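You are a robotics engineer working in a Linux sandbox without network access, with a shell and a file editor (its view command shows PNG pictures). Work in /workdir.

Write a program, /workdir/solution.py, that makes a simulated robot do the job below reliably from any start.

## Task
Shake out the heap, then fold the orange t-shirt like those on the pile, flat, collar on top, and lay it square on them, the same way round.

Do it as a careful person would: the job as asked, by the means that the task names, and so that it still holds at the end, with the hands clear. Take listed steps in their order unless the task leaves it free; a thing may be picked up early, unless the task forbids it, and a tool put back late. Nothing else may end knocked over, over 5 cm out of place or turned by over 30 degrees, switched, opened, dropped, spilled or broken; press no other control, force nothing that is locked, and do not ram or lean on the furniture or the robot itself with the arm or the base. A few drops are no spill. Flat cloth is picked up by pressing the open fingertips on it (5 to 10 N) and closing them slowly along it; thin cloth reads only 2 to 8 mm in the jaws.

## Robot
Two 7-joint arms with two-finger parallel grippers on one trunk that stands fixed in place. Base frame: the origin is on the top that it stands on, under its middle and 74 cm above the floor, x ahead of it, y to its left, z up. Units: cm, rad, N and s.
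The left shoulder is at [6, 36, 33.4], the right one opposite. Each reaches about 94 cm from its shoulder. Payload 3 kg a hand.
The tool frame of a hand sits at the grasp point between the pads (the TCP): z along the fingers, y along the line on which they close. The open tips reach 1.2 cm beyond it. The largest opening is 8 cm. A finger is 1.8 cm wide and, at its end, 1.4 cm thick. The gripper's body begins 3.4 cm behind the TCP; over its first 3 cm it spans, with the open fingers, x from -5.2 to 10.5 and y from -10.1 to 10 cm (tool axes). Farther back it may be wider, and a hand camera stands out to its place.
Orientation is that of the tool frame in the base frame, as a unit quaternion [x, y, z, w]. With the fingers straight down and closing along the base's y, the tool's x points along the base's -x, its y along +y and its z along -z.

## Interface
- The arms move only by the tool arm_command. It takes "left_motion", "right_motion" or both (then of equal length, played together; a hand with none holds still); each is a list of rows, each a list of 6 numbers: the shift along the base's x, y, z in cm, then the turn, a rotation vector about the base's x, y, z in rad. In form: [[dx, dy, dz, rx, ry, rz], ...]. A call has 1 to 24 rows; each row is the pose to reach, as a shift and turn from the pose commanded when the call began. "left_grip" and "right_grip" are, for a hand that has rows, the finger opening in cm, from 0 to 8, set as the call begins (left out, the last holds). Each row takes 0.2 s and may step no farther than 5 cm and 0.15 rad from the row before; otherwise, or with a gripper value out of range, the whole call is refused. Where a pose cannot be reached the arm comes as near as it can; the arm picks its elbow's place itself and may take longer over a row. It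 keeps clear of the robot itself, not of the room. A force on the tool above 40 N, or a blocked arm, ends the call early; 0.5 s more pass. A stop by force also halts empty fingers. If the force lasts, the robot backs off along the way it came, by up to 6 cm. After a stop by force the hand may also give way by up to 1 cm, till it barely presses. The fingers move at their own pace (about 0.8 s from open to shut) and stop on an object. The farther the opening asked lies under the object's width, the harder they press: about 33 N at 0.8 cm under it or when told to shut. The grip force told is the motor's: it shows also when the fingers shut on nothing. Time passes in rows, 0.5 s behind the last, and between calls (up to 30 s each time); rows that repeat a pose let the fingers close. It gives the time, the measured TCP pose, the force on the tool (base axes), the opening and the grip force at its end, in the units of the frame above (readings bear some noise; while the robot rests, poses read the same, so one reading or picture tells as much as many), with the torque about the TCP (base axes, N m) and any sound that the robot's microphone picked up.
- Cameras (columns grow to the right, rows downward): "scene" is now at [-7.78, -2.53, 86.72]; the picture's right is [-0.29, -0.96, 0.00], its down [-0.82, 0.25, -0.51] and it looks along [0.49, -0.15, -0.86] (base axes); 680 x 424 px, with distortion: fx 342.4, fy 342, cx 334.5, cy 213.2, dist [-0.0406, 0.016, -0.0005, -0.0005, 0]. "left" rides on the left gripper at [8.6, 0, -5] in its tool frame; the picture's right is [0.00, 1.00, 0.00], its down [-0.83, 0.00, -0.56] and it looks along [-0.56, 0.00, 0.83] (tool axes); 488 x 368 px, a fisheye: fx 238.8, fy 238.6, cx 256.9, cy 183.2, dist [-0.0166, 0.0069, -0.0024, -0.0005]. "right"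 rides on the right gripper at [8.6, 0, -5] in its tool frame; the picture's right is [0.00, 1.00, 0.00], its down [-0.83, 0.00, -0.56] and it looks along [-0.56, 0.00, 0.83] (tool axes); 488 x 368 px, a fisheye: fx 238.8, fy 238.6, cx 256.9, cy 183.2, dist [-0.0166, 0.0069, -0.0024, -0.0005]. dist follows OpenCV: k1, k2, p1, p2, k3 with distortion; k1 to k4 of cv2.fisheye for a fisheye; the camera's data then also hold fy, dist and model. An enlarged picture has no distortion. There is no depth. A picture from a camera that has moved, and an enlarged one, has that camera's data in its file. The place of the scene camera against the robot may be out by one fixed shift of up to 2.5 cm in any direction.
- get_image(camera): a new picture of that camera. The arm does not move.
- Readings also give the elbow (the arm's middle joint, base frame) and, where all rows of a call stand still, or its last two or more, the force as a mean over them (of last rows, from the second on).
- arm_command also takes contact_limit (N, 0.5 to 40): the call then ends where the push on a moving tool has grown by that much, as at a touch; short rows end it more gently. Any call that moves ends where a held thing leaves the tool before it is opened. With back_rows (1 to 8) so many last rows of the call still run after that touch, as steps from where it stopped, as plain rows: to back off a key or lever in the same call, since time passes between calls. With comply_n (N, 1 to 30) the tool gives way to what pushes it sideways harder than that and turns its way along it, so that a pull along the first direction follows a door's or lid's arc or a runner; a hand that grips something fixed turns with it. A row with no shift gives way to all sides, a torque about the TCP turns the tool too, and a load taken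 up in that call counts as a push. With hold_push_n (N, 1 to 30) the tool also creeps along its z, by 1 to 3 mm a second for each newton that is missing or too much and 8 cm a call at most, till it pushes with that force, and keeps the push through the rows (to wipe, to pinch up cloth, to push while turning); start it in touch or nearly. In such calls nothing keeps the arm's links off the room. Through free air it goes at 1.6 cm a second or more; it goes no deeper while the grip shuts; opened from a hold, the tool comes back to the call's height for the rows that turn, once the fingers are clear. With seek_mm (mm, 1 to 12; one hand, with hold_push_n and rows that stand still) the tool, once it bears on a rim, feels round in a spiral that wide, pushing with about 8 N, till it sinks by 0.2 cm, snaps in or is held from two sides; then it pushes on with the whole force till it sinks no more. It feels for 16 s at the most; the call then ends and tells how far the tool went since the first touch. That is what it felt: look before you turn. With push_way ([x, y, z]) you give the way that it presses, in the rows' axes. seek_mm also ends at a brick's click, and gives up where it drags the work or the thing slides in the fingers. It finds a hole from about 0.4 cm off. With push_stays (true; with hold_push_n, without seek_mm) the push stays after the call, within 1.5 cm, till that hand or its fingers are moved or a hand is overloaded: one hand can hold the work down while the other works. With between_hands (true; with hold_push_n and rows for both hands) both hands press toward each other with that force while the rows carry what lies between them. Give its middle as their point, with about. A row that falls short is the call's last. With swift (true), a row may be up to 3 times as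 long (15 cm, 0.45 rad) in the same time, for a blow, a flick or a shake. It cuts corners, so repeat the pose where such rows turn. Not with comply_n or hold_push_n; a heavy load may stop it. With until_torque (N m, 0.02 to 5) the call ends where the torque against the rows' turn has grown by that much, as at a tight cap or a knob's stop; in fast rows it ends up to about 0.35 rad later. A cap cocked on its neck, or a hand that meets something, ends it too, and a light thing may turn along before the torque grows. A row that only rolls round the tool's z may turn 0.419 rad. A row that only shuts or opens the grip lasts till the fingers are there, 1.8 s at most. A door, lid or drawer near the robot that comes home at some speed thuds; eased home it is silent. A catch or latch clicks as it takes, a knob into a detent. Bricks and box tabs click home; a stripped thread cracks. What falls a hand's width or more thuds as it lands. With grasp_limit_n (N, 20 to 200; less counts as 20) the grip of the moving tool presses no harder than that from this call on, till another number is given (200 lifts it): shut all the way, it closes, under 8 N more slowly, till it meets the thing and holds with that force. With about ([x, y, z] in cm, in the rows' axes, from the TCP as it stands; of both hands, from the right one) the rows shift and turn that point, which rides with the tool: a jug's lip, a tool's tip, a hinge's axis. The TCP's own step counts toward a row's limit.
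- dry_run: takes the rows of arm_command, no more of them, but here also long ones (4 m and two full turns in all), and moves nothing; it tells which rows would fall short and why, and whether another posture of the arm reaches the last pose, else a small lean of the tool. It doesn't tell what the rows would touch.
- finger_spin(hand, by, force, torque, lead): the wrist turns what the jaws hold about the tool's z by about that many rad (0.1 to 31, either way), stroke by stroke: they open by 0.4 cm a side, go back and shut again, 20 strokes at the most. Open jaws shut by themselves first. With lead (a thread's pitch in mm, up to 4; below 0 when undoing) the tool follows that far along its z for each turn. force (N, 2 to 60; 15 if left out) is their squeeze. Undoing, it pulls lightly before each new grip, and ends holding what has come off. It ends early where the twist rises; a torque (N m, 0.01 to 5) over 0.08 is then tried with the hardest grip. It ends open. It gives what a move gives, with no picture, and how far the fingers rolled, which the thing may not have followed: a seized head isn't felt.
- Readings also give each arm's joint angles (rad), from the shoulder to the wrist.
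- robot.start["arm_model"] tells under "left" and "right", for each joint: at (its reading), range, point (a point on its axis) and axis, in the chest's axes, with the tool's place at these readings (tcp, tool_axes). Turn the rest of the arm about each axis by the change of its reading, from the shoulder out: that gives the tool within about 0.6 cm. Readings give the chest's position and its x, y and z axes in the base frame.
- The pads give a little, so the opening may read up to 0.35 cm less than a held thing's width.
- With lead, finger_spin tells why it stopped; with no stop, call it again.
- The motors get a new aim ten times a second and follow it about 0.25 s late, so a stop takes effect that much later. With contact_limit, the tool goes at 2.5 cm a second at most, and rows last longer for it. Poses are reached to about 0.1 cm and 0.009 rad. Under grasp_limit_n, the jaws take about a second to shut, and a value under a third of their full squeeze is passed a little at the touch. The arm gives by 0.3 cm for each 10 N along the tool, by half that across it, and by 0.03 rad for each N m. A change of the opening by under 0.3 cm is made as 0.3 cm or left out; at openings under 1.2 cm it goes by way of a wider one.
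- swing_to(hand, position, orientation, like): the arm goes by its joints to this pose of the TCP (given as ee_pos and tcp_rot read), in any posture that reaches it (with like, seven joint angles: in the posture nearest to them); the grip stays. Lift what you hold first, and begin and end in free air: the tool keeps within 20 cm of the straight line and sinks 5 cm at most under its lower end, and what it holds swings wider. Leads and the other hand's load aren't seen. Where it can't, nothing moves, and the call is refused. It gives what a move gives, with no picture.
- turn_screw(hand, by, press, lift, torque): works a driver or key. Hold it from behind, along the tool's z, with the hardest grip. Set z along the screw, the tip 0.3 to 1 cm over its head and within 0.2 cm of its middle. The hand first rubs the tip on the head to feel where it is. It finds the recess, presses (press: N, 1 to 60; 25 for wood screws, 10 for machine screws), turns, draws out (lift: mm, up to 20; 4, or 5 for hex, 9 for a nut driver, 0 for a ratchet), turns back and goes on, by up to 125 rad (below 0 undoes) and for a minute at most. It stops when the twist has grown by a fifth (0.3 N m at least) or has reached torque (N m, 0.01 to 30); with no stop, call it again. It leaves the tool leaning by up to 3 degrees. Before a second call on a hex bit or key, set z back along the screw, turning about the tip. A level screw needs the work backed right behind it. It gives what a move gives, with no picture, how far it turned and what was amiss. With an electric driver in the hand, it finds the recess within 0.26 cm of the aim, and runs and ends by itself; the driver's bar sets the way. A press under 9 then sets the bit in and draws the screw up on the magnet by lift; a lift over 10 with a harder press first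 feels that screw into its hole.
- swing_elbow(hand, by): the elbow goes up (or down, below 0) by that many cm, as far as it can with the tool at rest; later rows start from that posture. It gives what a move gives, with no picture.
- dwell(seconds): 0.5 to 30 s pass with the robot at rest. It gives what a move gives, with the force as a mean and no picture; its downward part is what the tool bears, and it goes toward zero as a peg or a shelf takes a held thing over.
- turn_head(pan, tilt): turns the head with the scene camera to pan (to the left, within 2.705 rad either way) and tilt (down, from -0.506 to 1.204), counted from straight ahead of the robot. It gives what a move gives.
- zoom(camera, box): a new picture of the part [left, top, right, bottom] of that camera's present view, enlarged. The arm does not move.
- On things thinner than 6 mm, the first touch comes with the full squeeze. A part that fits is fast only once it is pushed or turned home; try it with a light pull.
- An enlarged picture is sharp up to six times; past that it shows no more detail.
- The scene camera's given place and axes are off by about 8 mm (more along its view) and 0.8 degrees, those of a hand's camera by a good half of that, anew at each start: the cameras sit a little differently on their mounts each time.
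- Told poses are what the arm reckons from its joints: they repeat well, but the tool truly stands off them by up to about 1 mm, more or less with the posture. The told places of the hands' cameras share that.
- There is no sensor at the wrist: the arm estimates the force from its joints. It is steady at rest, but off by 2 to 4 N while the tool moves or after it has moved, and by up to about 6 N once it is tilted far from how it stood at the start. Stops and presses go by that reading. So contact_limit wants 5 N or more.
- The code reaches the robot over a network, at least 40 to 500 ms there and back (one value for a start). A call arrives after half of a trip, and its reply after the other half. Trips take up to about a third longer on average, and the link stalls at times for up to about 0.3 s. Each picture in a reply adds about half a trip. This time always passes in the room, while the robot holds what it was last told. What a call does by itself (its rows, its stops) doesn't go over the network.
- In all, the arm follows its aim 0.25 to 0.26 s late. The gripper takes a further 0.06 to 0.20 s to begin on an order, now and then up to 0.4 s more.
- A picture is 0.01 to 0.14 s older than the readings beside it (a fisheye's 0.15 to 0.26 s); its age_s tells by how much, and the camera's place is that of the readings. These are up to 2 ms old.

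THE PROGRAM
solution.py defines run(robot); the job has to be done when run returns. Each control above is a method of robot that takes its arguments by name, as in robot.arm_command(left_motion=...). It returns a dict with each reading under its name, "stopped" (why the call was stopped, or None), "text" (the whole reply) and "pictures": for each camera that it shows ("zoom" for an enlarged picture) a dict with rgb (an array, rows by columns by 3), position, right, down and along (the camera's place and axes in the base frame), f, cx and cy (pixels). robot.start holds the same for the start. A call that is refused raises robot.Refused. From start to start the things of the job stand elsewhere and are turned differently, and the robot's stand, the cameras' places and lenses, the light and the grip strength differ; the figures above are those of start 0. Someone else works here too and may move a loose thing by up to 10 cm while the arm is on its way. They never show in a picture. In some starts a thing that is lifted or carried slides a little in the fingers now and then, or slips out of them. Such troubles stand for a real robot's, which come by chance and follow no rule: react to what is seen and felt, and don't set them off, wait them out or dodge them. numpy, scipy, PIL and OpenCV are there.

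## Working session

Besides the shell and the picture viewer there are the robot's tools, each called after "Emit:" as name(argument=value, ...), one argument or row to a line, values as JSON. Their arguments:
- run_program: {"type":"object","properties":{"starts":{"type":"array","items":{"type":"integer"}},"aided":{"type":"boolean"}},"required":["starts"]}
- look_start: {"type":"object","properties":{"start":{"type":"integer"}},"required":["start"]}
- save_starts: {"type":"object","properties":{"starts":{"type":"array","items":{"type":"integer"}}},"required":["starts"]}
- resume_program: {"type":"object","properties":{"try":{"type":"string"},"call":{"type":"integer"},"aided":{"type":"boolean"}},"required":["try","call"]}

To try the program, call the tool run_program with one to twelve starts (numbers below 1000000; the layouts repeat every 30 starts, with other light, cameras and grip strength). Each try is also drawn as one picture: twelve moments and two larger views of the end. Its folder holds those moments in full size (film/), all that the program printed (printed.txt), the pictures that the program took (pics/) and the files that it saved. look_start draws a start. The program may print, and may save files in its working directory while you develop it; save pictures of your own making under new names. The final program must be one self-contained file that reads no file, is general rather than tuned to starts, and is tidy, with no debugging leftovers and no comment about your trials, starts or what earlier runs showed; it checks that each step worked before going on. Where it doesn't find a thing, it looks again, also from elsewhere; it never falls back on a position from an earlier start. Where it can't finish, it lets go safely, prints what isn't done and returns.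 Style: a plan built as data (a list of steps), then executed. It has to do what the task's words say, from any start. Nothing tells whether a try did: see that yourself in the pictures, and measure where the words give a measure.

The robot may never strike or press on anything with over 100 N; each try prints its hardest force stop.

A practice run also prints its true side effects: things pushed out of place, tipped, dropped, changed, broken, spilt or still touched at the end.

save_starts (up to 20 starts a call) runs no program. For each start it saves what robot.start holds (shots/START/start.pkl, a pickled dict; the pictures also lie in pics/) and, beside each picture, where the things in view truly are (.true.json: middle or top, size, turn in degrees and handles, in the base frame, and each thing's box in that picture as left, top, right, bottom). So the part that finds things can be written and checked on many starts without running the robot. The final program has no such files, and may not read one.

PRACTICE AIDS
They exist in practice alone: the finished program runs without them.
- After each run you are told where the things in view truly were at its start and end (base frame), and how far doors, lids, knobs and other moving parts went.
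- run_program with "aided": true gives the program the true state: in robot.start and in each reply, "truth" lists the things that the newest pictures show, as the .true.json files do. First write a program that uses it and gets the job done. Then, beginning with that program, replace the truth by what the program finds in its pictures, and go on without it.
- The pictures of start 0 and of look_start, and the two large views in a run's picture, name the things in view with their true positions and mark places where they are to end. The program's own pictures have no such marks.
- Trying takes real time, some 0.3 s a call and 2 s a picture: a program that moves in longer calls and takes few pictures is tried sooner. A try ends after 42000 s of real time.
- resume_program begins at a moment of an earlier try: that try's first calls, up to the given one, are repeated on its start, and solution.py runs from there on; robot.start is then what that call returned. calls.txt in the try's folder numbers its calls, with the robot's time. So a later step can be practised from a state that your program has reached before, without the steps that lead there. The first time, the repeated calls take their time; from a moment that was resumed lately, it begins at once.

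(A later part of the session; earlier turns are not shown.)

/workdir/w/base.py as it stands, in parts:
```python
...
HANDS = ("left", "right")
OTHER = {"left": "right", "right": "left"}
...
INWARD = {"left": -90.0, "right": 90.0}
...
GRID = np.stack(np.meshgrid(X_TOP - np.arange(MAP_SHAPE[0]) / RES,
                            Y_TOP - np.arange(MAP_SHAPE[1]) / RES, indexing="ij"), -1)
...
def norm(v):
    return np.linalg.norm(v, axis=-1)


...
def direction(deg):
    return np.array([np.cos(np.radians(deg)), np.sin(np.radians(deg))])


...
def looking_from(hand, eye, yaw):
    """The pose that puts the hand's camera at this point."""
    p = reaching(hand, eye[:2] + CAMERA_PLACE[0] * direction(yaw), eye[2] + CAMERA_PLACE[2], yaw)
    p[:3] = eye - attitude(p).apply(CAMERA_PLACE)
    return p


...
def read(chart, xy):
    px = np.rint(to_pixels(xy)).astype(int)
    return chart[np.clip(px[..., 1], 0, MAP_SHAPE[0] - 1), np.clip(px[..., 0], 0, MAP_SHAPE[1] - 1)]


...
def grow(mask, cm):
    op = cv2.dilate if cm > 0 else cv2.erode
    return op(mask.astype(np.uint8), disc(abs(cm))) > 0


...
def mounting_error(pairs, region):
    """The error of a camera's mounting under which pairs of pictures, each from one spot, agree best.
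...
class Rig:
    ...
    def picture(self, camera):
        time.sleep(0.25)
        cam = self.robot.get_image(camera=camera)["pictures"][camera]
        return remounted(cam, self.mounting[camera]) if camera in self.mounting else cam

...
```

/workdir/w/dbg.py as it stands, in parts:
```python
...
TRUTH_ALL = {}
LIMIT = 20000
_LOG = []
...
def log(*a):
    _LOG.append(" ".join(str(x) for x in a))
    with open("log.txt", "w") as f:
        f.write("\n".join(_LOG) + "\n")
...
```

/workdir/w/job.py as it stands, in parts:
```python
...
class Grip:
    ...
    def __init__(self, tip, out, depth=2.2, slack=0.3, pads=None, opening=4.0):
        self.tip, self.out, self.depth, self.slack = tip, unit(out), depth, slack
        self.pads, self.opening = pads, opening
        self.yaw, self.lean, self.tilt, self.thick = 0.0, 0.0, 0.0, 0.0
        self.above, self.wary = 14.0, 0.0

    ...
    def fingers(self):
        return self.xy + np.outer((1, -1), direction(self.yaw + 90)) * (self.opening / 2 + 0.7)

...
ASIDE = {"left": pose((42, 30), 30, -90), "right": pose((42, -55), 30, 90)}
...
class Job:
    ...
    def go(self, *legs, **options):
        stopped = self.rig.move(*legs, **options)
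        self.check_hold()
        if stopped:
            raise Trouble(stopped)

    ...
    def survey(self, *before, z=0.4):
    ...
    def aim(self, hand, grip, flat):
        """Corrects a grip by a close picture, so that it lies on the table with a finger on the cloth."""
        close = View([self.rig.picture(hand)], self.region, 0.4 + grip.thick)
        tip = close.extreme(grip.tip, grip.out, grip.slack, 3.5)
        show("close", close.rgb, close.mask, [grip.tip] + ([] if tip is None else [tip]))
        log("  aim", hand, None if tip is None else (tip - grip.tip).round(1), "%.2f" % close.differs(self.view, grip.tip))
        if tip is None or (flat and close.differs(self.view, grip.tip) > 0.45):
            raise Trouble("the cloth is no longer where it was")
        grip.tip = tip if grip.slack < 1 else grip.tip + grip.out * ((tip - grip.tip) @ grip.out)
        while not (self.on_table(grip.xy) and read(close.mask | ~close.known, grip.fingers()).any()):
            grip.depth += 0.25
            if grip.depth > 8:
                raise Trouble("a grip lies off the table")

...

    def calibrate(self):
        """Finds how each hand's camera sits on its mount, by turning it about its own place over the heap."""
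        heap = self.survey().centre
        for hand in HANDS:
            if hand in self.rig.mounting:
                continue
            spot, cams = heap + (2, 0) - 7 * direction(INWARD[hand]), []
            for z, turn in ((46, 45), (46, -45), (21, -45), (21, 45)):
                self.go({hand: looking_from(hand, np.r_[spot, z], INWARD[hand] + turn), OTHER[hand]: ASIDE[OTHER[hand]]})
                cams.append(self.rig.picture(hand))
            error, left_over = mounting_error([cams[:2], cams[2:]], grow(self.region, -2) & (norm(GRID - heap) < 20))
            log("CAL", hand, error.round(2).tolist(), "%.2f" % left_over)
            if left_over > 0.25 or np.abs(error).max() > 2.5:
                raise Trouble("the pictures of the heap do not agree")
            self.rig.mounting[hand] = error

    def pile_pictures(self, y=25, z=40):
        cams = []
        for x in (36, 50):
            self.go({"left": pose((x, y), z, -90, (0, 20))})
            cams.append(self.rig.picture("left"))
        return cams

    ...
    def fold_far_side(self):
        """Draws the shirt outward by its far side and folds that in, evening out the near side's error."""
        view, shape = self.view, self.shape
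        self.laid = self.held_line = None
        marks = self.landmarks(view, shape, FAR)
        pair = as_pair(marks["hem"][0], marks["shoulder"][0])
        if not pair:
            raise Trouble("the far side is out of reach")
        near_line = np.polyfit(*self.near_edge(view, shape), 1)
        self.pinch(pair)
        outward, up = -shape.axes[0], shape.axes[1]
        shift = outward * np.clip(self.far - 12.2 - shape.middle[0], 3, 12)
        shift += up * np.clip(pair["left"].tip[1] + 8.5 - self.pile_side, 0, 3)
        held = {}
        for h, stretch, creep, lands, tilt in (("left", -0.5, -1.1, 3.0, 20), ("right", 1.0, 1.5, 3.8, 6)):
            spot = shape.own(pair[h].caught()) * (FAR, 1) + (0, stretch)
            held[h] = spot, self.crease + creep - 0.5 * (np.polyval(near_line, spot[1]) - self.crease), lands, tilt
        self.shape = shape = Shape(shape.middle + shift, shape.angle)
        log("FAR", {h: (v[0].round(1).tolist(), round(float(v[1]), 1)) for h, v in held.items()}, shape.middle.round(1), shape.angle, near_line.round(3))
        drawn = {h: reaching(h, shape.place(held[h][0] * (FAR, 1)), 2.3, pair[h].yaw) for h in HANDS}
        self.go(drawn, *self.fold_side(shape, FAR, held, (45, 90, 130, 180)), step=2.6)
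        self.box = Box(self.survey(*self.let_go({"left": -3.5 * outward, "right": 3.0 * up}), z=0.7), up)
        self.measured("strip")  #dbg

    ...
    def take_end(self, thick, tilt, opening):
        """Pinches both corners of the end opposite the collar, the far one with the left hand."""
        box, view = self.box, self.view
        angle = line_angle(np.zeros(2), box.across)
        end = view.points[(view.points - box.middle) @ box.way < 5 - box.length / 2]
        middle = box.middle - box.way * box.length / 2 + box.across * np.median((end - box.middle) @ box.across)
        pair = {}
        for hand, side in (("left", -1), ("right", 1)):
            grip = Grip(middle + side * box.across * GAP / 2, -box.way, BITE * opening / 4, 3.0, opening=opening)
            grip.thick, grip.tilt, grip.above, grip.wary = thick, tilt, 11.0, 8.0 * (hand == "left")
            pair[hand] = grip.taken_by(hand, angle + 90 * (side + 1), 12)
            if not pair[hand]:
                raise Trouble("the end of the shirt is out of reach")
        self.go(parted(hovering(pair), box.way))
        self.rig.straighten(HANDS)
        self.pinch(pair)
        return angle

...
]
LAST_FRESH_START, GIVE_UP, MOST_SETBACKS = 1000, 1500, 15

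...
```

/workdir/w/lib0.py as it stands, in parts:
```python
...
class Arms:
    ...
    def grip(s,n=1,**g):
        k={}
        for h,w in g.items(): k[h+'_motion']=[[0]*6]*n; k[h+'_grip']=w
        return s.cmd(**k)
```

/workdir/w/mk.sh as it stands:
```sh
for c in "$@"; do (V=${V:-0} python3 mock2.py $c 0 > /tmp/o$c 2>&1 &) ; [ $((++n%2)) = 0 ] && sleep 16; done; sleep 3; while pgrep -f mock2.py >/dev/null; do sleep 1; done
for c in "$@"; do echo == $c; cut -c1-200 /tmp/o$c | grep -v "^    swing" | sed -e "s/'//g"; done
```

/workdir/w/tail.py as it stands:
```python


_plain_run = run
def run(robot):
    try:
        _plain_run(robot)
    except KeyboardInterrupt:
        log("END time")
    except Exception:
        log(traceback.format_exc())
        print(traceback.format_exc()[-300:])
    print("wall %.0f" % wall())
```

```bash
cd /workdir/w; python3 - <<'E'
s=open('job.py').read()
old=s[s.index('    def calibrate(self):'):s.index('    def pile_pictures')]
new='''    def calibrate(self):
        """Finds how each hand's camera sits on its mount, by turning it about its own place over the heap.
        Pictures that can't be made to agree are taken once more, and else left unused."""
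        heap = self.survey().centre
        for hand in HANDS * 2:
            if hand in self.rig.mounting:
                continue
            spot, cams = heap + (2, 0) - 7 * direction(INWARD[hand]), []
            for z, turn in ((46, 45), (46, -45), (21, -45), (21, 45)):
                self.go({hand: looking_from(hand, np.r_[spot, z], INWARD[hand] + turn), OTHER[hand]: ASIDE[OTHER[hand]]})
                cams.append(self.rig.picture(hand))
            error, left_over = mounting_error([cams[:2], cams[2:]], grow(self.region, -2) & (norm(GRID - heap) < 20))
            log("CAL", hand, error.round(2).tolist(), "%.2f" % left_over)
            if left_over < 0.22 and np.abs(error).max() < 2.5:
                self.rig.mounting[hand] = error
            else:
                heap = self.survey().centre

'''
s=s.replace(old,new)
s=s.replace("self.above, self.wary = 14.0, 0.0","self.above, self.wary, self.leeway = 14.0, 0.0, 0.0")
s=s.replace("read(close.mask | ~close.known, grip.fingers())","read(grow(close.mask, grip.leeway) | ~close.known, grip.fingers())")
s=s.replace('''            grip.thick, grip.tilt, grip.above, grip.wary = thick, tilt, 11.0, 8.0 * (hand == "left")
''','''            grip.thick, grip.tilt, grip.leeway = thick, tilt, 0.75
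            grip.above, grip.wary = 11.0, 8.0 * (hand == "left")
''')
s=s.replace("= 1000, 1500, 15","= 1150, 1500, 15")
s=s.replace('("left", -0.5, -1.1, 3.0, 20)','("left", -0.5, -0.9, 3.0, 20)')
open('job.py','w').write(s)
E
sed -i 's/LIMIT = 20000/LIMIT = 12000/' dbg.py; bash mk.sh 0 3 2>&1 | grep -v BAD | tail -20
```

```text
== 0
Setback at spread the shirt and fold one side in: the shirt does not lie open.
wall 20
CAL left [0.47, -0.66, 0.43, 0.3] 0.01
CAL right [-0.29, 0.38, 0.58, -0.83] 0.01
TROUBLE the shirt does not lie open
FAR {left: ([12.4, 1.2], 8.9), right: ([19.6, 33.1], 11.3)} [ 43.2 -16.1] -92.0 [0.  8.5]
PLACE -1.0 45
== 3
Setback at spread the shirt and fold one side in: the shirt does not lie open.
wall 18
CAL left [0.47, -0.66, 0.43, 0.3] 0.01
CAL right [-0.29, 0.38, 0.58, -0.83] 0.01
TROUBLE the shirt does not lie open
FAR {left: ([12.4, 1.2], 8.8), right: ([19.6, 33.1], 11.1)} [43.3 -9.4] -92.0 [0.  8.5]
PLACE -1.0 45
```

```bash
cd /workdir/w; cat mk.sh; sed -n 1,80p mock2.py
```

```text
for c in "$@"; do (V=${V:-0} python3 mock2.py $c 0 > /tmp/o$c 2>&1 &) ; [ $((++n%2)) = 0 ] && sleep 16; done; sleep 3; while pgrep -f mock2.py >/dev/null; do sleep 1; done
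for c in "$@"; do echo == $c; cut -c1-200 /tmp/o$c | grep -v "^    swing" | sed -e "s/'//g"; done
import sys,pickle,numpy as np,os
from scipy.spatial.transform import Rotation as Rot
sys.path.insert(0,'/workdir/w')
import kin
np.set_printoptions(precision=1,suppress=True,linewidth=190)
UP=float(os.environ.get('UP',0)); VERB=int(os.environ.get('V',0))
def segd(a,b,c,d):
    t=np.linspace(0,1,12)[:,None]; return np.linalg.norm((a+(b-a)*t)[:,None]-(c+(d-c)*t),axis=-1).min()
def parts(h,q):
    P,Q,pts,axs=kin.fk(h,q,True)
    return dict(upper=(pts[1],pts[2]),fore=(pts[3],pts[4]),wrist=(pts[4],P-20.7*Q[:,2]),hand=(P-27*Q[:,2],P-8*Q[:,2]))
def clear(q):
    L,R=parts('left',q['left']),parts('right',q['right'])
    return min((segd(*a,*b),k+'-'+l) for k,a in L.items() for l,b in R.items() if (k,l)!=('hand','hand'))
class R:
    class Refused(Exception):pass
    def __init__(s,i):
        s.start=pickle.load(open(f'/workdir/shots/{i}/start.pkl','rb')); s.s=dict(s.start); s.q={h:np.array(s.s[h+'_joint angles']) for h in('left','right')}
    def get_image(s,camera):
        c=dict(s.start['pictures'][camera])
        if camera!='scene':
            Q=Rot.from_quat(s.s[camera+'_tcp_rot'])
            c['position']=np.array(s.s[camera+'_ee_pos'])+Q.apply([8.6,0,-5]); c['right']=Q.apply([0,1,0]); c['down']=Q.apply([-.83,0,-.5578]); c['along']=Q.apply([-.5578,0,.83])
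        return {'pictures':{camera:c}}
    def zoom(s,**k): return {'pictures':{'zoom':s.start['pictures']['scene']}}
    def dry_run(s,**k):
        q=dict(s.q); bad=False
        for h in q:
            for row in k.get(h+'_motion',[]):
                q[h],e=kin.ik(h,np.array(s.s[h+'_ee_pos'])+row[:3],Rot.from_rotvec(row[3:])*Rot.from_quat(s.s[h+'_tcp_rot']),q[h]); bad|=e>.5
        return {'text':'would fall short' if bad else 'ok'}
    def turn_head(s,**k): return s.s
    def note(s,h):
        P,Q,pts,_=kin.fk(h,s.q[h],True)
        s.s[h+'_ee_pos']=P.round(2).tolist(); s.s[h+'_tcp_rot']=Rot.from_matrix(Q).as_quat().tolist(); s.s[h+'_elbow']=pts[3]; s.s[h+'_joint angles']=s.q[h]
    def swing_to(s,hand,position,orientation,like):
        s.s=dict(s.s); old=s.q[hand]; s.q[hand],e=kin.ik(hand,np.array(position),Rot.from_quat(orientation),like); s.note(hand)
        if VERB: print('    swing',hand,old,'->',s.q[hand],round(e,1))
        s.s['t']+=1.5
        return s.s
    def arm_command(s,**k):
        s.s=dict(s.s); hs=[h for h in('left','right') if h+'_motion' in k]; n=len(k[hs[0]+'_motion'])
        W={h:dict(e=0,el=99,q3=0,q5=0) for h in hs}; C=(99,'')
        for i in range(n):
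            for h in hs:
                row=np.array(k[h+'_motion'][i]); last=np.array(k[h+'_motion'][i-1]) if i else np.zeros(6)
                for t in(.5,1):
                    r=last+(row-last)*t
                    s.q[h],e=kin.ik(h,np.array(s.s[h+'_ee_pos'])+r[:3],Rot.from_rotvec(r[3:])*Rot.from_quat(s.s[h+'_tcp_rot']),s.q[h])
                w=W[h]; w['e']=max(w['e'],e); w['el']=min(w['el'],kin.fk(h,s.q[h],True)[2][3][0]); w['q3']=max(w['q3'],abs(s.q[h][2])); w['q5']=max(w['q5'],abs(s.q[h][4]))
            C=min(C,clear(s.q))
        for h in hs: s.note(h)
        s.s['t']+=n*.2+.8; s.s['stopped']=None; s.s['text']=''
        bad=any(w['e']>.3 or w['el']<-13.5 or w['q3']>1 for w in W.values()) or C[0]<13
        if (bad or VERB) and n>3:
            import inspect
            print('  %s t=%.0f'%('BAD' if bad else 'ok ',s.s['t']),[f.function for f in inspect.stack() if f.function not in('arm_command','command','move','go','run','_plain_run','try_to','lift_and_lay','<module>','spread')][::-1],*['%s%s q3 %.1f(%.1f) q5 %.1f e %.1f el %.0f |'%(h[0],np.round(s.s[h+'_ee_pos']),s.q[h][2],w['q3'],w['q5'],w['e'],w['el']) for h,w in W.items()],'%.0f %s'%C)
        return s.s
d='/tmp/mk%s'%sys.argv[1]; os.makedirs(d,exist_ok=True); os.chdir(d); os.system('rm -f *.png')
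exec(''.join(open('/workdir/w/'+f+'.py').read() for f in('dbg','base','job','tail','fake')))
SHORT=not os.environ.get('LONG')
_run0=run
rb=R(int(sys.argv[2]) if len(sys.argv)>2 else 0)
f=Fake(rb,UP,int(sys.argv[1]))
_Fake=Fake; Fake=lambda *a:f
run(rb,0,int(sys.argv[1]))
print('\n'.join(l[:170] for l in _LOG if l.split()[0] in('END','TROUBLE','PLACE','Traceback','DONE','FLAW','FAR','CAL')))
```

```bash
cd /workdir/w; cat fake.py | head -90; grep -v "^  t=" /tmp/mk0/log.txt | grep -v "show\|DRY" | cut -c1-200 | head -40
```

```text
SHORT = True

# test harness: scripted cloth drawn into the hand cameras' pictures; the arms move 9 cm higher than told
import inspect
class Fake:
    def __init__(s, robot, up=9.0, case=None):
        s.r, s.up, s.Refused = robot, up, robot.Refused
        s.w = {h: 8.0 for h in HANDS}
        s.start = s.fix(robot.start)
        s.case = int(abs(robot.start["left_ee_pos"][0]) * 100) % 12 if case is None else case
        log("CASE", s.case)
        s.polys = [np.array([(31, -26), (35, -5), (48, -13), (48, -26)], float)]
        s.sides = 0; s.real_pile = False
    def fix(s, st):
        st = dict(st)
        for h in HANDS:
            p = list(st[h + "_ee_pos"]); p[2] -= s.up; st[h + "_ee_pos"] = p; st[h + "_width"] = s.w[h]
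        return st
    def turn_head(s, **k): return s.r.turn_head(**k)
    def zoom(s, **k): return s.r.zoom(**k)
    def swing_to(s, **k):
        k["position"][2] += s.up
        return s.fix(s.r.swing_to(**k))
    def dry_run(s, **k):
        return s.r.dry_run(**k)
    def arm_command(s, **k):
        k.pop("hold_push_n", None)
        for h in HANDS:
            if h + "_grip" in k: s.w[h] = max(0.4, k[h + "_grip"])
        if k.pop("contact_limit", None):
            j = s.job; span = norm(j.rig.tcp("left") - j.rig.tcp("right")); want = 49 if len(s.polys[0]) < 8 else 35.5
            n = int(np.clip((want - span) / 2, 1, 12))
            for h in HANDS: k[h + "_motion"] = k[h + "_motion"][:n]
        up0 = s.up
        return s.fix(s.r.arm_command(**k))
    def get_image(s, camera):
        r = s.r.get_image(camera=camera)
        if camera == "scene" or (s.real_pile and "pile_pictures" in [f.function for f in inspect.stack()]): return r
        cam = dict(r["pictures"][camera]); cam["position"] = np.array(cam["position"]) - (0, 0, s.up)
        names = [f.function for f in inspect.stack()]
        j = s.job
        if "pinch" not in names and "pile_pictures" not in names and camera in ("left", "right"):
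            if "shake_out" in names and j.holding:
                h = sorted(j.holding)[0]; p = j.rig.tcp(h)[:2]; g = -1 if h == "left" else 1
                s.polys = [p + np.array([(-6, 5 * g), (-7, 28 * g), (1, 36 * g), (7, 29 * g), (6, 5 * g)])]
            elif "lay_flat" in names:
                L, R = j.held_line; c = s.case % 6
                a, b = [(HEM * (-1, 1), SLEEVE), (SLEEVE * (-1, 1), HEM), (SLEEVE, SLEEVE * (-1, 1)), (HEM * (-1, 1), HEM), (HEM * (-1, 1), SLEEVE), (SLEEVE * (-1, 1), HEM)][c]
                ang = heading(R - L) - heading(b - a) + 90
                sh = Shape((0, 0), ang); sh.middle = (L + R) / 2 - sh.place((a + b) / 2)
                P = sh.place(PATTERN); n = unit([-(R - L)[1], (R - L)[0]]); d = (P - L) @ n
                dense = np.vstack([np.linspace(P[i - 1], P[i], 20) for i in range(len(P))]); d = (dense - L) @ n
                s.polys = [dense - np.minimum(d + 2, 0)[:, None] * n]
            elif "lay_to_swap" in names:
                R, L = j.held_line
                s.polys = [np.array([L + (1, 1.5), L + (-5, -6), L + (2, -25), L + (0, -25), R + (4, -22), R + (3, -8), R + (-1, 1.5), (L + R) / 2 - (0, 3)])]
            elif "lay_by_side" in names:
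                P = PATTERN.copy(); P[:, 0] = np.minimum(P[:, 0], 8.8)
                s.polys = [j.laid.place(P)]; s.sh = j.laid
                s.sides += 1
            elif "fold_far_side" in names:
                s.sh = j.shape
                s.polys = [s.sh.place([(-9, 0), (9, 0), (9, 42), (-9, 42)])]
            elif "fold_in_half" in names:
                s.polys = [s.sh.place([(-9, 18), (9, 18), (9, 40), (-9, 40)])]
            elif "take_back" in names:
                s.polys = []
        im = np.full(MAP_SHAPE + (3,), (190, 170, 140), np.uint8)
        im[(GRID[..., 0] < 55.3) & (GRID[..., 1] > -42.6)] = (120, 130, 135)
        pile = Shape([(29, 26), (39, 37), (29, 37), (39, 26), (29.5, 36), (29, 31)][s.case // 2], [-22, -25, -24, 24, 15, 24][s.case // 2])
        if not s.real_pile: im[paint(pile.place([(-9, 10), (9, 10), (9, 32), (-9, 32)]))] = (210, 100, 40)
        if not s.real_pile: im[paint(pile.place([(-5, 24), (5, 24), (5, 27), (-5, 27)]))] = (230, 220, 210)
        for P in s.polys: im[paint(P)] = (210, 100, 40)
        told = cam; cam = remounted(cam, np.array({"left": (0.5, -0.7, 0.4, 0.3), "right": (-0.3, 0.4, 0.6, -0.8)}[camera]))
        U, V = np.meshgrid(np.arange(488), np.arange(368)); a = (U - cam["cx"]) / cam["f"]; b = (V - cam["cy"]) / cam["fy"]
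        td = np.hypot(a, b) + 1e-9; t = td * (1 + 0.012 * td ** 2)
        D = (np.sin(t) * a / td)[..., None] * cam["right"] + (np.sin(t) * b / td)[..., None] * cam["down"] + np.cos(t)[..., None] * cam["along"]
        z = 5.0 if "pile_pictures" in names else 0.4
        k = (z - cam["position"][2]) / np.minimum(D[..., 2], -0.05)
        px = to_pixels(cam["position"][:2] + k[..., None] * D[..., :2]).astype(np.float32)
        cam["rgb"] = cv2.remap(im, px[..., 0], px[..., 1], cv2.INTER_LINEAR, borderValue=(100, 100, 100))
        return {"pictures": {camera: {**told, "rgb": cam["rgb"]}}}
_run, _Job = run, Job
def run(robot, up=0.7, case=None):
    global Job
    if up:
        r = Rig(robot)
        r.move({"left": pose((45, 20), 30, -90), "right": pose((40, -19), 14, 0)}, grip={"right": 7})
        r.move({"right": pose((40, -19), 4, 0)}); r.still(["right"], 8, hold_push_n=7); r.still(["right"], 1, grip=0, hold_push_n=7)
        r.move({"right": pose((45, -25), 50, 0)}, {"right": pose((75, -40), 40, 0, (25, 0))}, {"right": pose((75, -40), 15, 0, (25, 0))}); r.still(["right"], 3, grip=8)
CASE 0
STEP find the table
STEP calibrate the hand cameras
CAL left [0.47, -0.66, 0.43, 0.3] 0.01
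CAL right [-0.29, 0.38, 0.58, -0.83] 0.01
STEP find the table's edges anew
STEP find the pile
pile [28.9 25.9] 5.0 18.5 x 22.3 way -22 print 35.6 fill 1.00 jut [0.  0.1]
table 55.5 -42.6 left_end 7.0
STEP shake out the heap
STEP spread the shirt and fold one side in
ROUND t=32 area 0.19 matched 42 spilt 0 angle 135 middle [ 56.5 -16.4] laid None
TROUBLE the shirt does not lie open
STEP find the pile
pile [28.9 25.9] 5.0 18.5 x 22.3 way -22 print 35.6 fill 1.00 jut [0.  0.1]
table 55.5 -42.6 left_end 7.0
STEP shake out the heap
STEP spread the shirt and fold one side in
ROUND t=40 area 1.01 matched 153 spilt 0 angle 104 middle [ 33.4 -14.1] laid None
options [(8.9, 'right', 20.2), (6.6, 'right', 22.3), (3.9, None, 22.3), (3.7, None, 22.3), (2.2, None, 22.3), (1.5, None, 22.3)]
  aim left [0. 0.] 0.00
  aim right [0. 0.] 0.00
PINCH {'left': ([50.4, 2.6], 1.3, -27, 0, 0.4), 'right': ([51.6, -29.4], 2.1, 104, 0, 0.4)}
TAUT 36.5
LAY True right right u 20.2 front
ROUND t=64 area 0.39 matched 55 spilt 6 angle 88 middle [41.2 -1.7] laid None
options [(8.5, 'left', 20.2), (5.5, None, 22.3), (4.1, None, 22.3), (3.9, None, 22.3), (3.3, None, 22.3), (3.3, None, 22.3)]
  aim left [0. 0.] 0.00
  aim right [0. 0.] 0.00
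PINCH {'left': ([46.1, -1.1], 6.2, -155, 0, 0.4), 'right': ([22.8, 0.9], 2.2, 0, 0, 0.4)}
TAUT 37.9
LAY True left left u 20.2 front
ROUND t=98 area 0.77 matched 97 spilt 0 angle -92 middle [ 32.2 -14. ] laid [ 32.5 -14. ]
folded? face_down True print 0.0 cover 1.00 off [-0.8 -0.9 -0.8 -0.9 -0.7 -0.7 -0.7 -0.7 -0.7 -0.7 -0.7] {'hem': 0.0, 'sleeve': 0.3, 'shoulder': 0.1}
STEP fold the other side in
  aim left [0. 0.] 0.00
  aim right [0. 0.] 0.00
PINCH {'left': ([46.9, 4.8], 2.1, -92, 0, 0.4), 'right': ([52.4, -27.0], 1.3, 39, 0, 0.4)}
FAR {'left': ([12.4, 1.2], 8.9), 'right': ([19.6, 33.1], 11.3)} [ 43.2 -16.1] -92.0 [0.  8.5]
MEASURE strip [ 43.3 -16.1] -92 18.2 x 42.3 fill 1.00 jut [0.1 0. ]
```

```bash
cd /workdir/w; cp job.py job_b7.py; cp base.py base_b7.py; cat dbg.py base.py job.py tail.py > ../solution.py; python3 -c "import ast;ast.parse(open('../solution.py').read())"
```

```text
(no output)
```

Emit:
run_program(
  starts=[24,25,26,27,28,29,48,49,50,51,52,53],
)

```text
start 24: the program ran to its end; ended at 288 s after 164 calls; force stops 0; side effects: none; picture: runs/022_start24/film.png
truly, at the start (base frame, cm): orange t-shirt middle [40.9, -20.6, 2.7], its own corners (two of the hem, then the upper outer ends) [[41.9, -21.0, 0.1], [38.2, -16.4, 0.1], [35.9, -13.2, 0.2], [46.5, -27.9, 0.1]], the middle of its top edge [40.5, -9.9, 0.3], 24% lying open
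truly, at the end (base frame, cm): orange t-shirt middle [33.1, 26.0, 6.4], its own corners (two of the hem, then the upper outer ends) [[26.3, 18.6, 6.0], [25.8, 29.3, 6.6], [26.2, 32.0, 6.8], [30.1, 27.0, 7.1]], the middle of its top edge [21.7, 23.9, 5.1], 29% lying open
wall 5267

start 25: the program ran to its end; ended at 392 s after 194 calls; force stops 0; side effects: none; picture: runs/022_start25/film.png
truly, at the start (base frame, cm): orange t-shirt middle [39.2, -17.7, 2.7], its own corners (two of the hem, then the upper outer ends) [[38.5, -16.9, 0.1], [40.2, -22.6, 0.1], [41.2, -26.4, 0.2], [36.8, -8.8, 0.1]], the middle of its top edge [35.7, -27.8, 0.3], 24% lying open
truly, at the end (base frame, cm): orange t-shirt middle [30.4, 36.8, 6.3], its own corners (two of the hem, then the upper outer ends) [[23.3, 30.3, 6.0], [25.1, 38.1, 6.2], [23.5, 43.3, 5.1], [25.0, 39.0, 7.5]], the middle of its top edge [18.0, 37.0, 4.9], 31% lying open
wall 6725

start 26: the program ran to its end; ended at 327 s after 177 calls; force stops 0; side effects: none; picture: runs/022_start26/film.png
truly, at the start (base frame, cm): orange t-shirt middle [38.2, -19.9, 2.7], its own corners (two of the hem, then the upper outer ends) [[37.5, -20.7, 0.1], [43.1, -18.8, 0.1], [46.9, -17.7, 0.2], [29.5, -22.7, 0.1]], the middle of its top edge [48.5, -23.1, 0.3], 25% lying open
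truly, at the end (base frame, cm): orange t-shirt middle [36.7, 35.4, 6.4], its own corners (two of the hem, then the upper outer ends) [[29.5, 33.0, 5.9], [28.8, 40.3, 5.2], [31.6, 43.0, 7.1], [34.5, 36.8, 7.5]], the middle of its top edge [25.3, 36.7, 5.1], 28% lying open
wall 6007

start 27: the program ran to its end; ended at 486 s after 324 calls; force stops 0; side effects: none; picture: runs/022_start27/film.png
truly, at the start (base frame, cm): orange t-shirt middle [40.7, -17.9, 2.7], its own corners (two of the hem, then the upper outer ends) [[40.8, -16.8, 0.1], [37.5, -21.6, 0.1], [35.1, -24.9, 0.2], [46.0, -10.4, 0.1]], the middle of its top edge [30.6, -21.5, 0.3], 24% lying open
truly, at the end (base frame, cm): orange t-shirt middle [37.7, 31.7, 6.4], its own corners (two of the hem, then the upper outer ends) [[31.6, 25.3, 6.4], [32.0, 36.1, 5.3], [30.8, 39.1, 5.2], [33.6, 34.0, 7.5]], the middle of its top edge [24.6, 30.8, 5.0], 30% lying open
Setback at 'lay it on the pile': it is not square on the pile.
Setback at 'shake out the heap': the shirt is not in sight.
Setback at 'shake out the heap': the shirt is not in sight.
Setback at 'shake out the heap': the shirt is not in sight.
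Setback at 'shake out the heap': the shirt is not in sight.
Setback at 'shake out the heap': the shirt is not in sight.
Setback at 'shake out the heap': the shirt is not in sight.
Setback at 'shake out the heap': the shirt is not in sight.
Setback at 'shake out the heap': the shirt is not in sight.
Setback at 'shake out the heap': the shirt is not in sight.
Setback at 'shake out the heap': the shirt is not in sight.
Setback at 'shake out the heap': the shirt is not in sight.
Setback at 'shake out the heap': the shirt is not in sight.
Setback at 'shake out the heap': the shirt is not in sight.
Setback at 'shake out the heap': the shirt is not in sight.
Setback at 'shake out the heap': the shirt is not in sight.
Not done: shake out the heap; spread the shirt and fold one side in; fold the other side in; fold it in half; lay it on the pile
wall 6677

start 28: the program ran to its end; ended at 293 s after 164 calls; force stops 0; side effects: none; picture: runs/022_start28/film.png
truly, at the start (base frame, cm): orange t-shirt middle [41.4, -20.0, 2.7], its own corners (two of the hem, then the upper outer ends) [[42.4, -19.9, 0.1], [37.1, -17.4, 0.1], [33.6, -15.5, 0.2], [49.6, -24.1, 0.1]], the middle of its top edge [36.3, -10.5, 0.3], 25% lying open
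truly, at the end (base frame, cm): orange t-shirt middle [36.6, 31.5, 6.3], its own corners (two of the hem, then the upper outer ends) [[31.5, 23.2, 5.5], [29.0, 32.9, 5.3], [29.0, 37.8, 5.5], [32.3, 33.3, 8.1]], the middle of its top edge [24.3, 27.9, 4.9], 31% lying open
wall 5296

start 29: the program ran to its end; ended at 272 s after 164 calls; force stops 0; side effects: none; picture: runs/022_start29/film.png
truly, at the start (base frame, cm): orange t-shirt middle [40.4, -20.2, 2.8], its own corners (two of the hem, then the upper outer ends) [[44.6, -25.3, 0.2], [47.1, -16.4, 0.2], [46.1, -12.5, 0.1], [39.4, -29.5, 0.1]], the middle of its top edge [33.4, -12.8, 0.2], 20% lying open
truly, at the end (base frame, cm): orange t-shirt middle [33.7, 26.7, 6.3], its own corners (two of the hem, then the upper outer ends) [[26.5, 20.7, 6.3], [24.9, 25.8, 6.4], [26.5, 34.3, 5.1], [30.5, 29.1, 7.6]], the middle of its top edge [22.1, 25.7, 5.1], 29% lying open
wall 5266

start 48: the program ran to its end; ended at 660 s after 347 calls; force stops 0; side effects: none; picture: runs/022_start48/film.png
truly, at the start (base frame, cm): orange t-shirt middle [38.9, -18.7, 2.8], its own corners (two of the hem, then the upper outer ends) [[33.2, -15.4, 0.2], [34.0, -24.5, 0.2], [36.2, -27.9, 0.1], [36.6, -9.6, 0.1]], the middle of its top edge [48.1, -23.1, 0.2], 20% lying open
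truly, at the end (base frame, cm): orange t-shirt middle [30.4, -12.6, 1.0], its own corners (two of the hem, then the upper outer ends) [[33.6, -7.0, 0.7], [25.2, 5.1, 5.0], [46.0, 2.1, 0.8], [28.6, -38.2, 0.4]], the middle of its top edge [43.1, -23.3, 0.2], 52% lying open
Setback: the cloth slipped from the fingers.
Setback at 'spread the shirt and fold one side in': the shirt does not lie open.
Setback at 'spread the shirt and fold one side in': the shirt does not lie open.
wall 12664

start 49: the program ran to its end; ended at 603 s after 364 calls; force stops 0; side effects: none; picture: runs/022_start49/film.png
truly, at the start (base frame, cm): orange t-shirt middle [40.9, -18.0, 2.7], its own corners (two of the hem, then the upper outer ends) [[41.1, -17.0, 0.1], [37.2, -21.3, 0.1], [34.4, -24.2, 0.2], [47.2, -11.3, 0.1]], the middle of its top edge [30.4, -20.2, 0.3], 24% lying open
truly, at the end (base frame, cm): orange t-shirt middle [38.5, 32.5, 6.3], its own corners (two of the hem, then the upper outer ends) [[30.6, 28.2, 5.1], [33.3, 36.3, 5.2], [32.6, 40.4, 6.0], [30.8, 34.9, 6.7]], the middle of its top edge [25.8, 33.7, 5.0], 31% lying open
Setback at 'shake out the heap': the cloth slipped from the fingers.
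Setback at 'fold the other side in': it measures 16.4 by 42.8 cm.
wall 10386

start 50: the program ran to its end; ended at 368 s after 211 calls; force stops 0; side effects: none; picture: runs/022_start50/film.png
truly, at the start (base frame, cm): orange t-shirt middle [39.1, -18.4, 2.8], its own corners (two of the hem, then the upper outer ends) [[34.6, -13.7, 0.2], [32.7, -22.7, 0.2], [34.0, -26.6, 0.1], [39.4, -9.1, 0.1]], the middle of its top edge [46.7, -25.3, 0.2], 20% lying open
truly, at the end (base frame, cm): orange t-shirt middle [33.6, 30.6, 6.4], its own corners (two of the hem, then the upper outer ends) [[23.4, 26.6, 5.3], [27.2, 36.5, 6.2], [29.7, 40.2, 6.2], [30.6, 33.9, 7.9]], the middle of its top edge [22.7, 34.1, 5.1], 28% lying open
wall 6598

start 51: the program ran to its end; ended at 690 s after 363 calls; force stops 1, the hardest at 49 N; side effects: none; picture: runs/022_start51/film.png
truly, at the start (base frame, cm): orange t-shirt middle [40.8, -18.9, 2.8], its own corners (two of the hem, then the upper outer ends) [[46.6, -15.9, 0.2], [38.5, -11.6, 0.2], [34.5, -11.7, 0.1], [49.7, -21.8, 0.1]], the middle of its top edge [32.1, -24.2, 0.2], 21% lying open; folded orange t-shirt middle [38.2, 32.8, 3.9], turned 95.0 degrees; folded orange t-shirt middle [36.9, 32.1, 1.8], turned 92.0 degrees; shirt board middle [37.7, 32.3, 0.4], turned 94.0 degrees
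truly, at the end (base frame, cm): orange t-shirt middle [36.8, -9.9, 1.0], its own corners (two of the hem, then the upper outer ends) [[58.2, -25.3, -1.8], [50.4, 3.2, 0.7], [25.0, 3.8, 0.1], [41.4, -6.5, 0.1]], the middle of its top edge [21.2, -4.0, 0.2], 49% lying open
Setback at 'lay it on the pile': it is not square on the pile.
wall 12561

start 52: the program ran to its end; ended at 323 s after 160 calls; force stops 0; side effects: none; picture: runs/022_start52/film.png
truly, at the start (base frame, cm): orange t-shirt middle [39.1, -20.1, 2.8], its own corners (two of the hem, then the upper outer ends) [[35.6, -25.7, 0.2], [44.8, -25.3, 0.2], [48.3, -23.2, 0.1], [30.0, -22.1, 0.1]], the middle of its top edge [43.9, -11.2, 0.2], 20% lying open
truly, at the end (base frame, cm): orange t-shirt middle [38.3, 35.8, 6.3], its own corners (two of the hem, then the upper outer ends) [[31.3, 30.6, 5.9], [30.3, 37.9, 5.5], [30.6, 42.2, 6.5], [35.1, 38.3, 6.3]], the middle of its top edge [26.4, 31.7, 5.1], 30% lying open
wall 5818

start 53: the program ran to its end; ended at 302 s after 159 calls; force stops 0; side effects: none; picture: runs/022_start53/film.png
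truly, at the start (base frame, cm): orange t-shirt middle [40.9, -19.3, 2.8], its own corners (two of the hem, then the upper outer ends) [[47.4, -18.6, 0.2], [41.4, -11.6, 0.2], [37.6, -10.3, 0.1], [48.1, -25.2, 0.1]], the middle of its top edge [30.9, -21.1, 0.2], 21% lying open
truly, at the end (base frame, cm): orange t-shirt middle [32.1, 36.4, 6.2], its own corners (two of the hem, then the upper outer ends) [[27.3, 28.5, 5.9], [26.2, 39.5, 5.6], [23.0, 42.9, 5.1], [25.9, 36.4, 5.6]], the middle of its top edge [19.1, 32.9, 5.0], 32% lying open
wall 5601
```

```bash
cd /workdir; for s in 24 25 26 27 28 29 48 49 50 51 52 53; do echo "== $s"; grep -h "^MEASURE\|^DONE\|^TROUBLE\|^PLACE\|^pile\|END" runs/022_start$s/log.txt | uniq | cut -c1-150 | head -16; done
```

```text
== 24
pile [32.9 26.3] 4.75 17.6 x 20.9 way 10 print 25.6 fill 1.01 jut [0.4 0.8]
MEASURE strip [ 42.8 -13.9] -96 17.9 x 43.0 fill 1.00 jut [0.3 1. ]
MEASURE packet [ 41.8 -18.1] -94 18.3 x 21.5 fill 1.00 jut [0.5 1. ]
pile [32.9 26.2] 4.5 17.7 x 21.0 way 10 print 22.8 fill 1.01 jut [0.3 0.7]
PLACE -1.0 45
pile [32.9 25.8] 7.75 18.4 x 21.7 way 11 print 22.7 fill 1.01 jut [0.7 0.7]
DONE print shift [ 0.6 -1.8] overhang [1.5 1.1] turn 1
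== 25
pile [30.1 36.3] 3.5 17.9 x 20.9 way 0 print 27.2 fill 1.00 jut [0.1 0.7]
MEASURE strip [ 42.4 -11.7] -94 16.7 x 42.7 fill 1.01 jut [0.6 1.2]
MEASURE packet [ 42.6 -19.2] -91 17.1 x 23.0 fill 1.01 jut [0.3 1. ]
pile [30.1 36.3] 3.25 18.0 x 20.9 way 0 print 27.3 fill 1.01 jut [0.3 0.9]
PLACE -1.0 45
pile [30.  36.6] 6.5 18.6 x 22.5 way -1 print 30.3 fill 1.01 jut [0.5 0.6]
DONE print shift [-1.2 -2.8] overhang [1.3 1.6] turn -1
== 26
pile [35.9 34.7] 3.75 18.0 x 21.3 way -2 print 23.6 fill 1.01 jut [0.3 0.8]
MEASURE strip [ 42.2 -10. ] -94 17.5 x 43.0 fill 1.00 jut [0.8 0.9]
MEASURE packet [ 41.1 -19. ] -95 17.8 x 21.6 fill 1.01 jut [0.5 0.8]
pile [35.8 34.7] 3.75 18.0 x 21.3 way -2 print 23.8 fill 1.01 jut [0.3 0.8]
PLACE -1.0 45
pile [36.2 35.4] 7.25 18.5 x 21.7 way -1 print 23.6 fill 1.01 jut [0.6 1. ]
DONE print shift [-0.6 -1.2] overhang [1.4 0.9] turn 1
== 27
pile [37.  32.1] 4.75 17.9 x 21.4 way -3 print 21.8 fill 1.01 jut [0.3 0.8]
MEASURE strip [ 43.2 -10.4] -95 18.1 x 43.0 fill 1.01 jut [0.3 0.9]
MEASURE packet [ 42.7 -19.3] -93 18.4 x 22.2 fill 1.01 jut [0.4 0.9]
pile [37.  32.2] 5.0 17.8 x 21.3 way -3 print 26.0 fill 1.01 jut [0.3 0.8]
PLACE -1.0 45
pile [36.9 31.3] 8.25 18.3 x 23.2 way -2 print 21.1 fill 1.01 jut [0.5 0.5]
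DONE print shift [ 2.4 -2.2] overhang [1.6 1.5] turn 2
TROUBLE it is not square on the pile
pile [36.9 31.4] 8.0 18.4 x 23.2 way -1 print 24.1 fill 1.01 jut [0.4 0.4]
TROUBLE the shirt is not in sight
== 28
pile [36.1 30.3] 4.0 18.0 x 21.3 way 16 print 21.6 fill 1.01 jut [0.4 0.8]
MEASURE strip [ 43.  -11.9] -93 17.4 x 43.1 fill 1.00 jut [0.3 1.2]
MEASURE packet [ 43.6 -18.6] -90 18.2 x 22.5 fill 0.99 jut [0.3 0.9]
pile [36.1 30.3] 4.25 17.9 x 21.2 way 16 print 21.3 fill 1.01 jut [0.4 0.8]
PLACE -1.0 45
pile [35.9 30.9] 7.25 18.8 x 23.2 way 15 print 20.6 fill 1.00 jut [1.3 1. ]
DONE print shift [-0.9 -1.9] overhang [1.4 2.1] turn -1
== 29
pile [33.2 25.9] 5.0 17.7 x 20.9 way 11 print 29.5 fill 1.01 jut [0.3 0.9]
MEASURE strip [ 42.6 -14.5] -93 16.8 x 42.4 fill 1.00 jut [0.9 1.1]
MEASURE packet [ 43.7 -19.1] -91 19.2 x 20.7 fill 1.00 jut [1.5 1.2]
pile [33.2 26. ] 5.0 17.6 x 21.0 way 11 print 29.5 fill 1.01 jut [0.3 0.8]
PLACE -1.0 45
pile [33.3 26.1] 8.0 18.5 x 21.5 way 10 print 31.4 fill 1.00 jut [0.7 0.9]
DONE print shift [-0.7 -1.9] overhang [1.  1.1] turn -1
== 48
pile [33.6 33.1] 4.75 17.9 x 21.0 way 13 print 24.2 fill 1.01 jut [0.3 0.9]
TROUBLE the cloth slipped from the fingers
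TROUBLE the shirt does not lie open
pile [33.6 33.1] 4.75 17.9 x 21.0 way 13 print 24.4 fill 1.01 jut [0.2 0.8]
TROUBLE the shirt does not lie open
pile [33.6 33.2] 4.75 17.9 x 21.0 way 13 print 24.1 fill 1.01 jut [0.2 0.9]
END time
== 49
pile [37.8 32. ] 4.25 17.7 x 21.0 way -3 print 25.4 fill 1.01 jut [0.2 0.8]
TROUBLE the cloth slipped from the fingers
MEASURE strip [ 42.7 -10.6] -91 16.4 x 42.8 fill 1.00 jut [0.4 1. ]
TROUBLE it measures 16.4 by 42.8 cm
MEASURE strip [ 43.1 -10.4] -92 18.0 x 42.8 fill 1.01 jut [0.5 0.8]
MEASURE packet [ 43.1 -19.2] -87 18.2 x 22.8 fill 1.01 jut [0.3 0.9]
pile [37.8 32. ] 4.0 17.8 x 21.1 way -3 print 25.6 fill 1.01 jut [0.3 1. ]
PLACE -1.0 45
pile [37.8 32.4] 7.25 19.0 x 23.1 way -4 print 22.6 fill 1.01 jut [0.6 1. ]
DONE print shift [ 0.1 -1.8] overhang [1.4 2. ] turn -1
== 50
pile [32.8 31.2] 4.5 17.7 x 21.0 way -18 print 14.1 fill 1.01 jut [0.3 0.8]
MEASURE strip [ 43.2 -10.4] -95 17.2 x 42.9 fill 1.01 jut [0.4 1.3]
MEASURE packet [ 41.9 -18.4] -94 17.3 x 21.6 fill 1.01 jut [0.3 0.9]
pile [32.7 31.1] 4.25 17.9 x 21.1 way -18 print 17.1 fill 1.01 jut [0.2 0.9]
PLACE -1.0 45
pile [33.  30.4] 7.75 18.2 x 21.4 way -15 print 15.2 fill 1.01 jut [0.8 0.9]
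DONE print shift [ 0.4 -1. ] overhang [1.8 0.9] turn 3
== 51
pile [38.5 32.5] 4.75 17.8 x 21.2 way 4 print 14.5 fill 1.01 jut [0.3 0.9]
MEASURE strip [ 43.  -11.3] -93 16.8 x 42.9 fill 1.00 jut [0.5 1.1]
MEASURE packet [ 41.8 -19.8] -89 16.9 x 22.2 fill 1.00 jut [0.3 1.1]
pile [38.5 32.5] 4.75 17.8 x 21.2 way 4 print 21.6 fill 1.01 jut [0.3 0.9]
PLACE -1.0 45
pile [38.8 31.3] 8.0 18.5 x 22.6 way 6 print 17.4 fill 1.01 jut [0.4 1.2]
DONE print shift [ 2.7 -1.7] overhang [2.1 1.9] turn 2
TROUBLE it is not square on the pile
pile [38.5 32.6] 4.75 17.8 x 21.2 way 4 print 20.5 fill 1.01 jut [0.3 0.9]
END time
== 52
pile [36.9 35.6] 4.5 18.1 x 21.2 way 7 print 21.9 fill 1.01 jut [0.3 0.9]
MEASURE strip [ 42.4 -11.1] -94 18.1 x 43.1 fill 1.00 jut [0.5 1.2]
MEASURE packet [ 41.4 -19.1] -91 18.3 x 22.1 fill 1.01 jut [0.4 1.1]
pile [36.9 35.6] 4.5 18.1 x 21.2 way 8 print 20.3 fill 1.01 jut [0.2 0.9]
PLACE -1.0 45
pile [37.2 35.4] 7.75 18.8 x 22.6 way 11 print 15.6 fill 1.01 jut [0.6 1.3]
DONE print shift [ 1.7 -0.7] overhang [1.2 1.8] turn 3
== 53
pile [30.8 36.6] 4.25 18.0 x 21.0 way 9 print 16.8 fill 1.01 jut [0.3 0.8]
MEASURE strip [ 42.1 -10.4] -93 17.8 x 42.9 fill 1.01 jut [0.4 1.2]
MEASURE packet [ 40.9 -19.1] -93 18.0 x 23.1 fill 1.01 jut [0.4 1.1]
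pile [30.8 36.6] 4.25 18.0 x 21.0 way 8 print 11.6 fill 1.01 jut [0.3 0.8]
PLACE -1.0 45
pile [31.4 35.7] 7.25 18.7 x 23.7 way 12 print 16.0 fill 1.01 jut [1.  0.8]
DONE print shift [ 1.8 -2.4] overhang [2.  2.1] turn 4
```

```bash
cd /workdir; cat w/stacks.py; python3 w/stacks.py 022 24 25 26 27 28 29
```

```text
import cv2,glob,numpy as np,re,sys
run=sys.argv[1]; rows=[]
for s in sys.argv[2:]:
    d=f'/workdir/runs/{run}_start{s}/'; L=open(d+'log.txt').read().split('\n')
    last={}
    for i,l in enumerate(L):
        m=re.match(r'  show (\d+) (\w+)',l)
        if m:
            if m.group(2)=='pile': last['pile0']=last.get('pile')
            last[m.group(2)]=d+'d%02d_%s.png'%(int(m.group(1)),m.group(2))
        m=re.match(r'pile \[ *(\S+) +(\S+) *\]',l)
        if m: last['c0']=last.get('c'); last['c']=(float(m.group(1)),float(m.group(2)))
        m=re.match(r'MEASURE (\w+) \[ *(\S+) +(\S+) *\]',l)
        if m: last[m.group(1)+'c']=(float(m.group(2)),float(m.group(3)))
        if l.startswith('DONE'):
            def crop(f,c,w,h):
                im=cv2.copyMakeBorder(cv2.imread(f),200,200,200,200,0); u,v=int((62-c[1])*8)+200,int((70-c[0])*8)+200
                return im[v-h:v+h,u-w:u+w]
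            t=[crop(last['strip'],last['stripc'],190,125),crop(last['packet'],last['packetc'],115,125),crop(last['pile0'],last['c0'],115,125),crop(last['pile'],last['c0'],115,125)]
            t=np.hstack([t[0],t[1],t[3]]).copy(); cv2.putText(t,s,(5,22),0,0.8,(255,255,255),2); rows.append(t)
if len(rows)%2: rows.append(rows[0]*0)
cv2.imwrite('/tmp/a.png',np.vstack([np.hstack(rows[i:i+2]) for i in range(0,len(rows),2)]))
```

```bash
cd /workdir; python3 w/stacks.py 022 24 25 26 27 28 29 49 50 51 52 53
```

```text
(no output)
```

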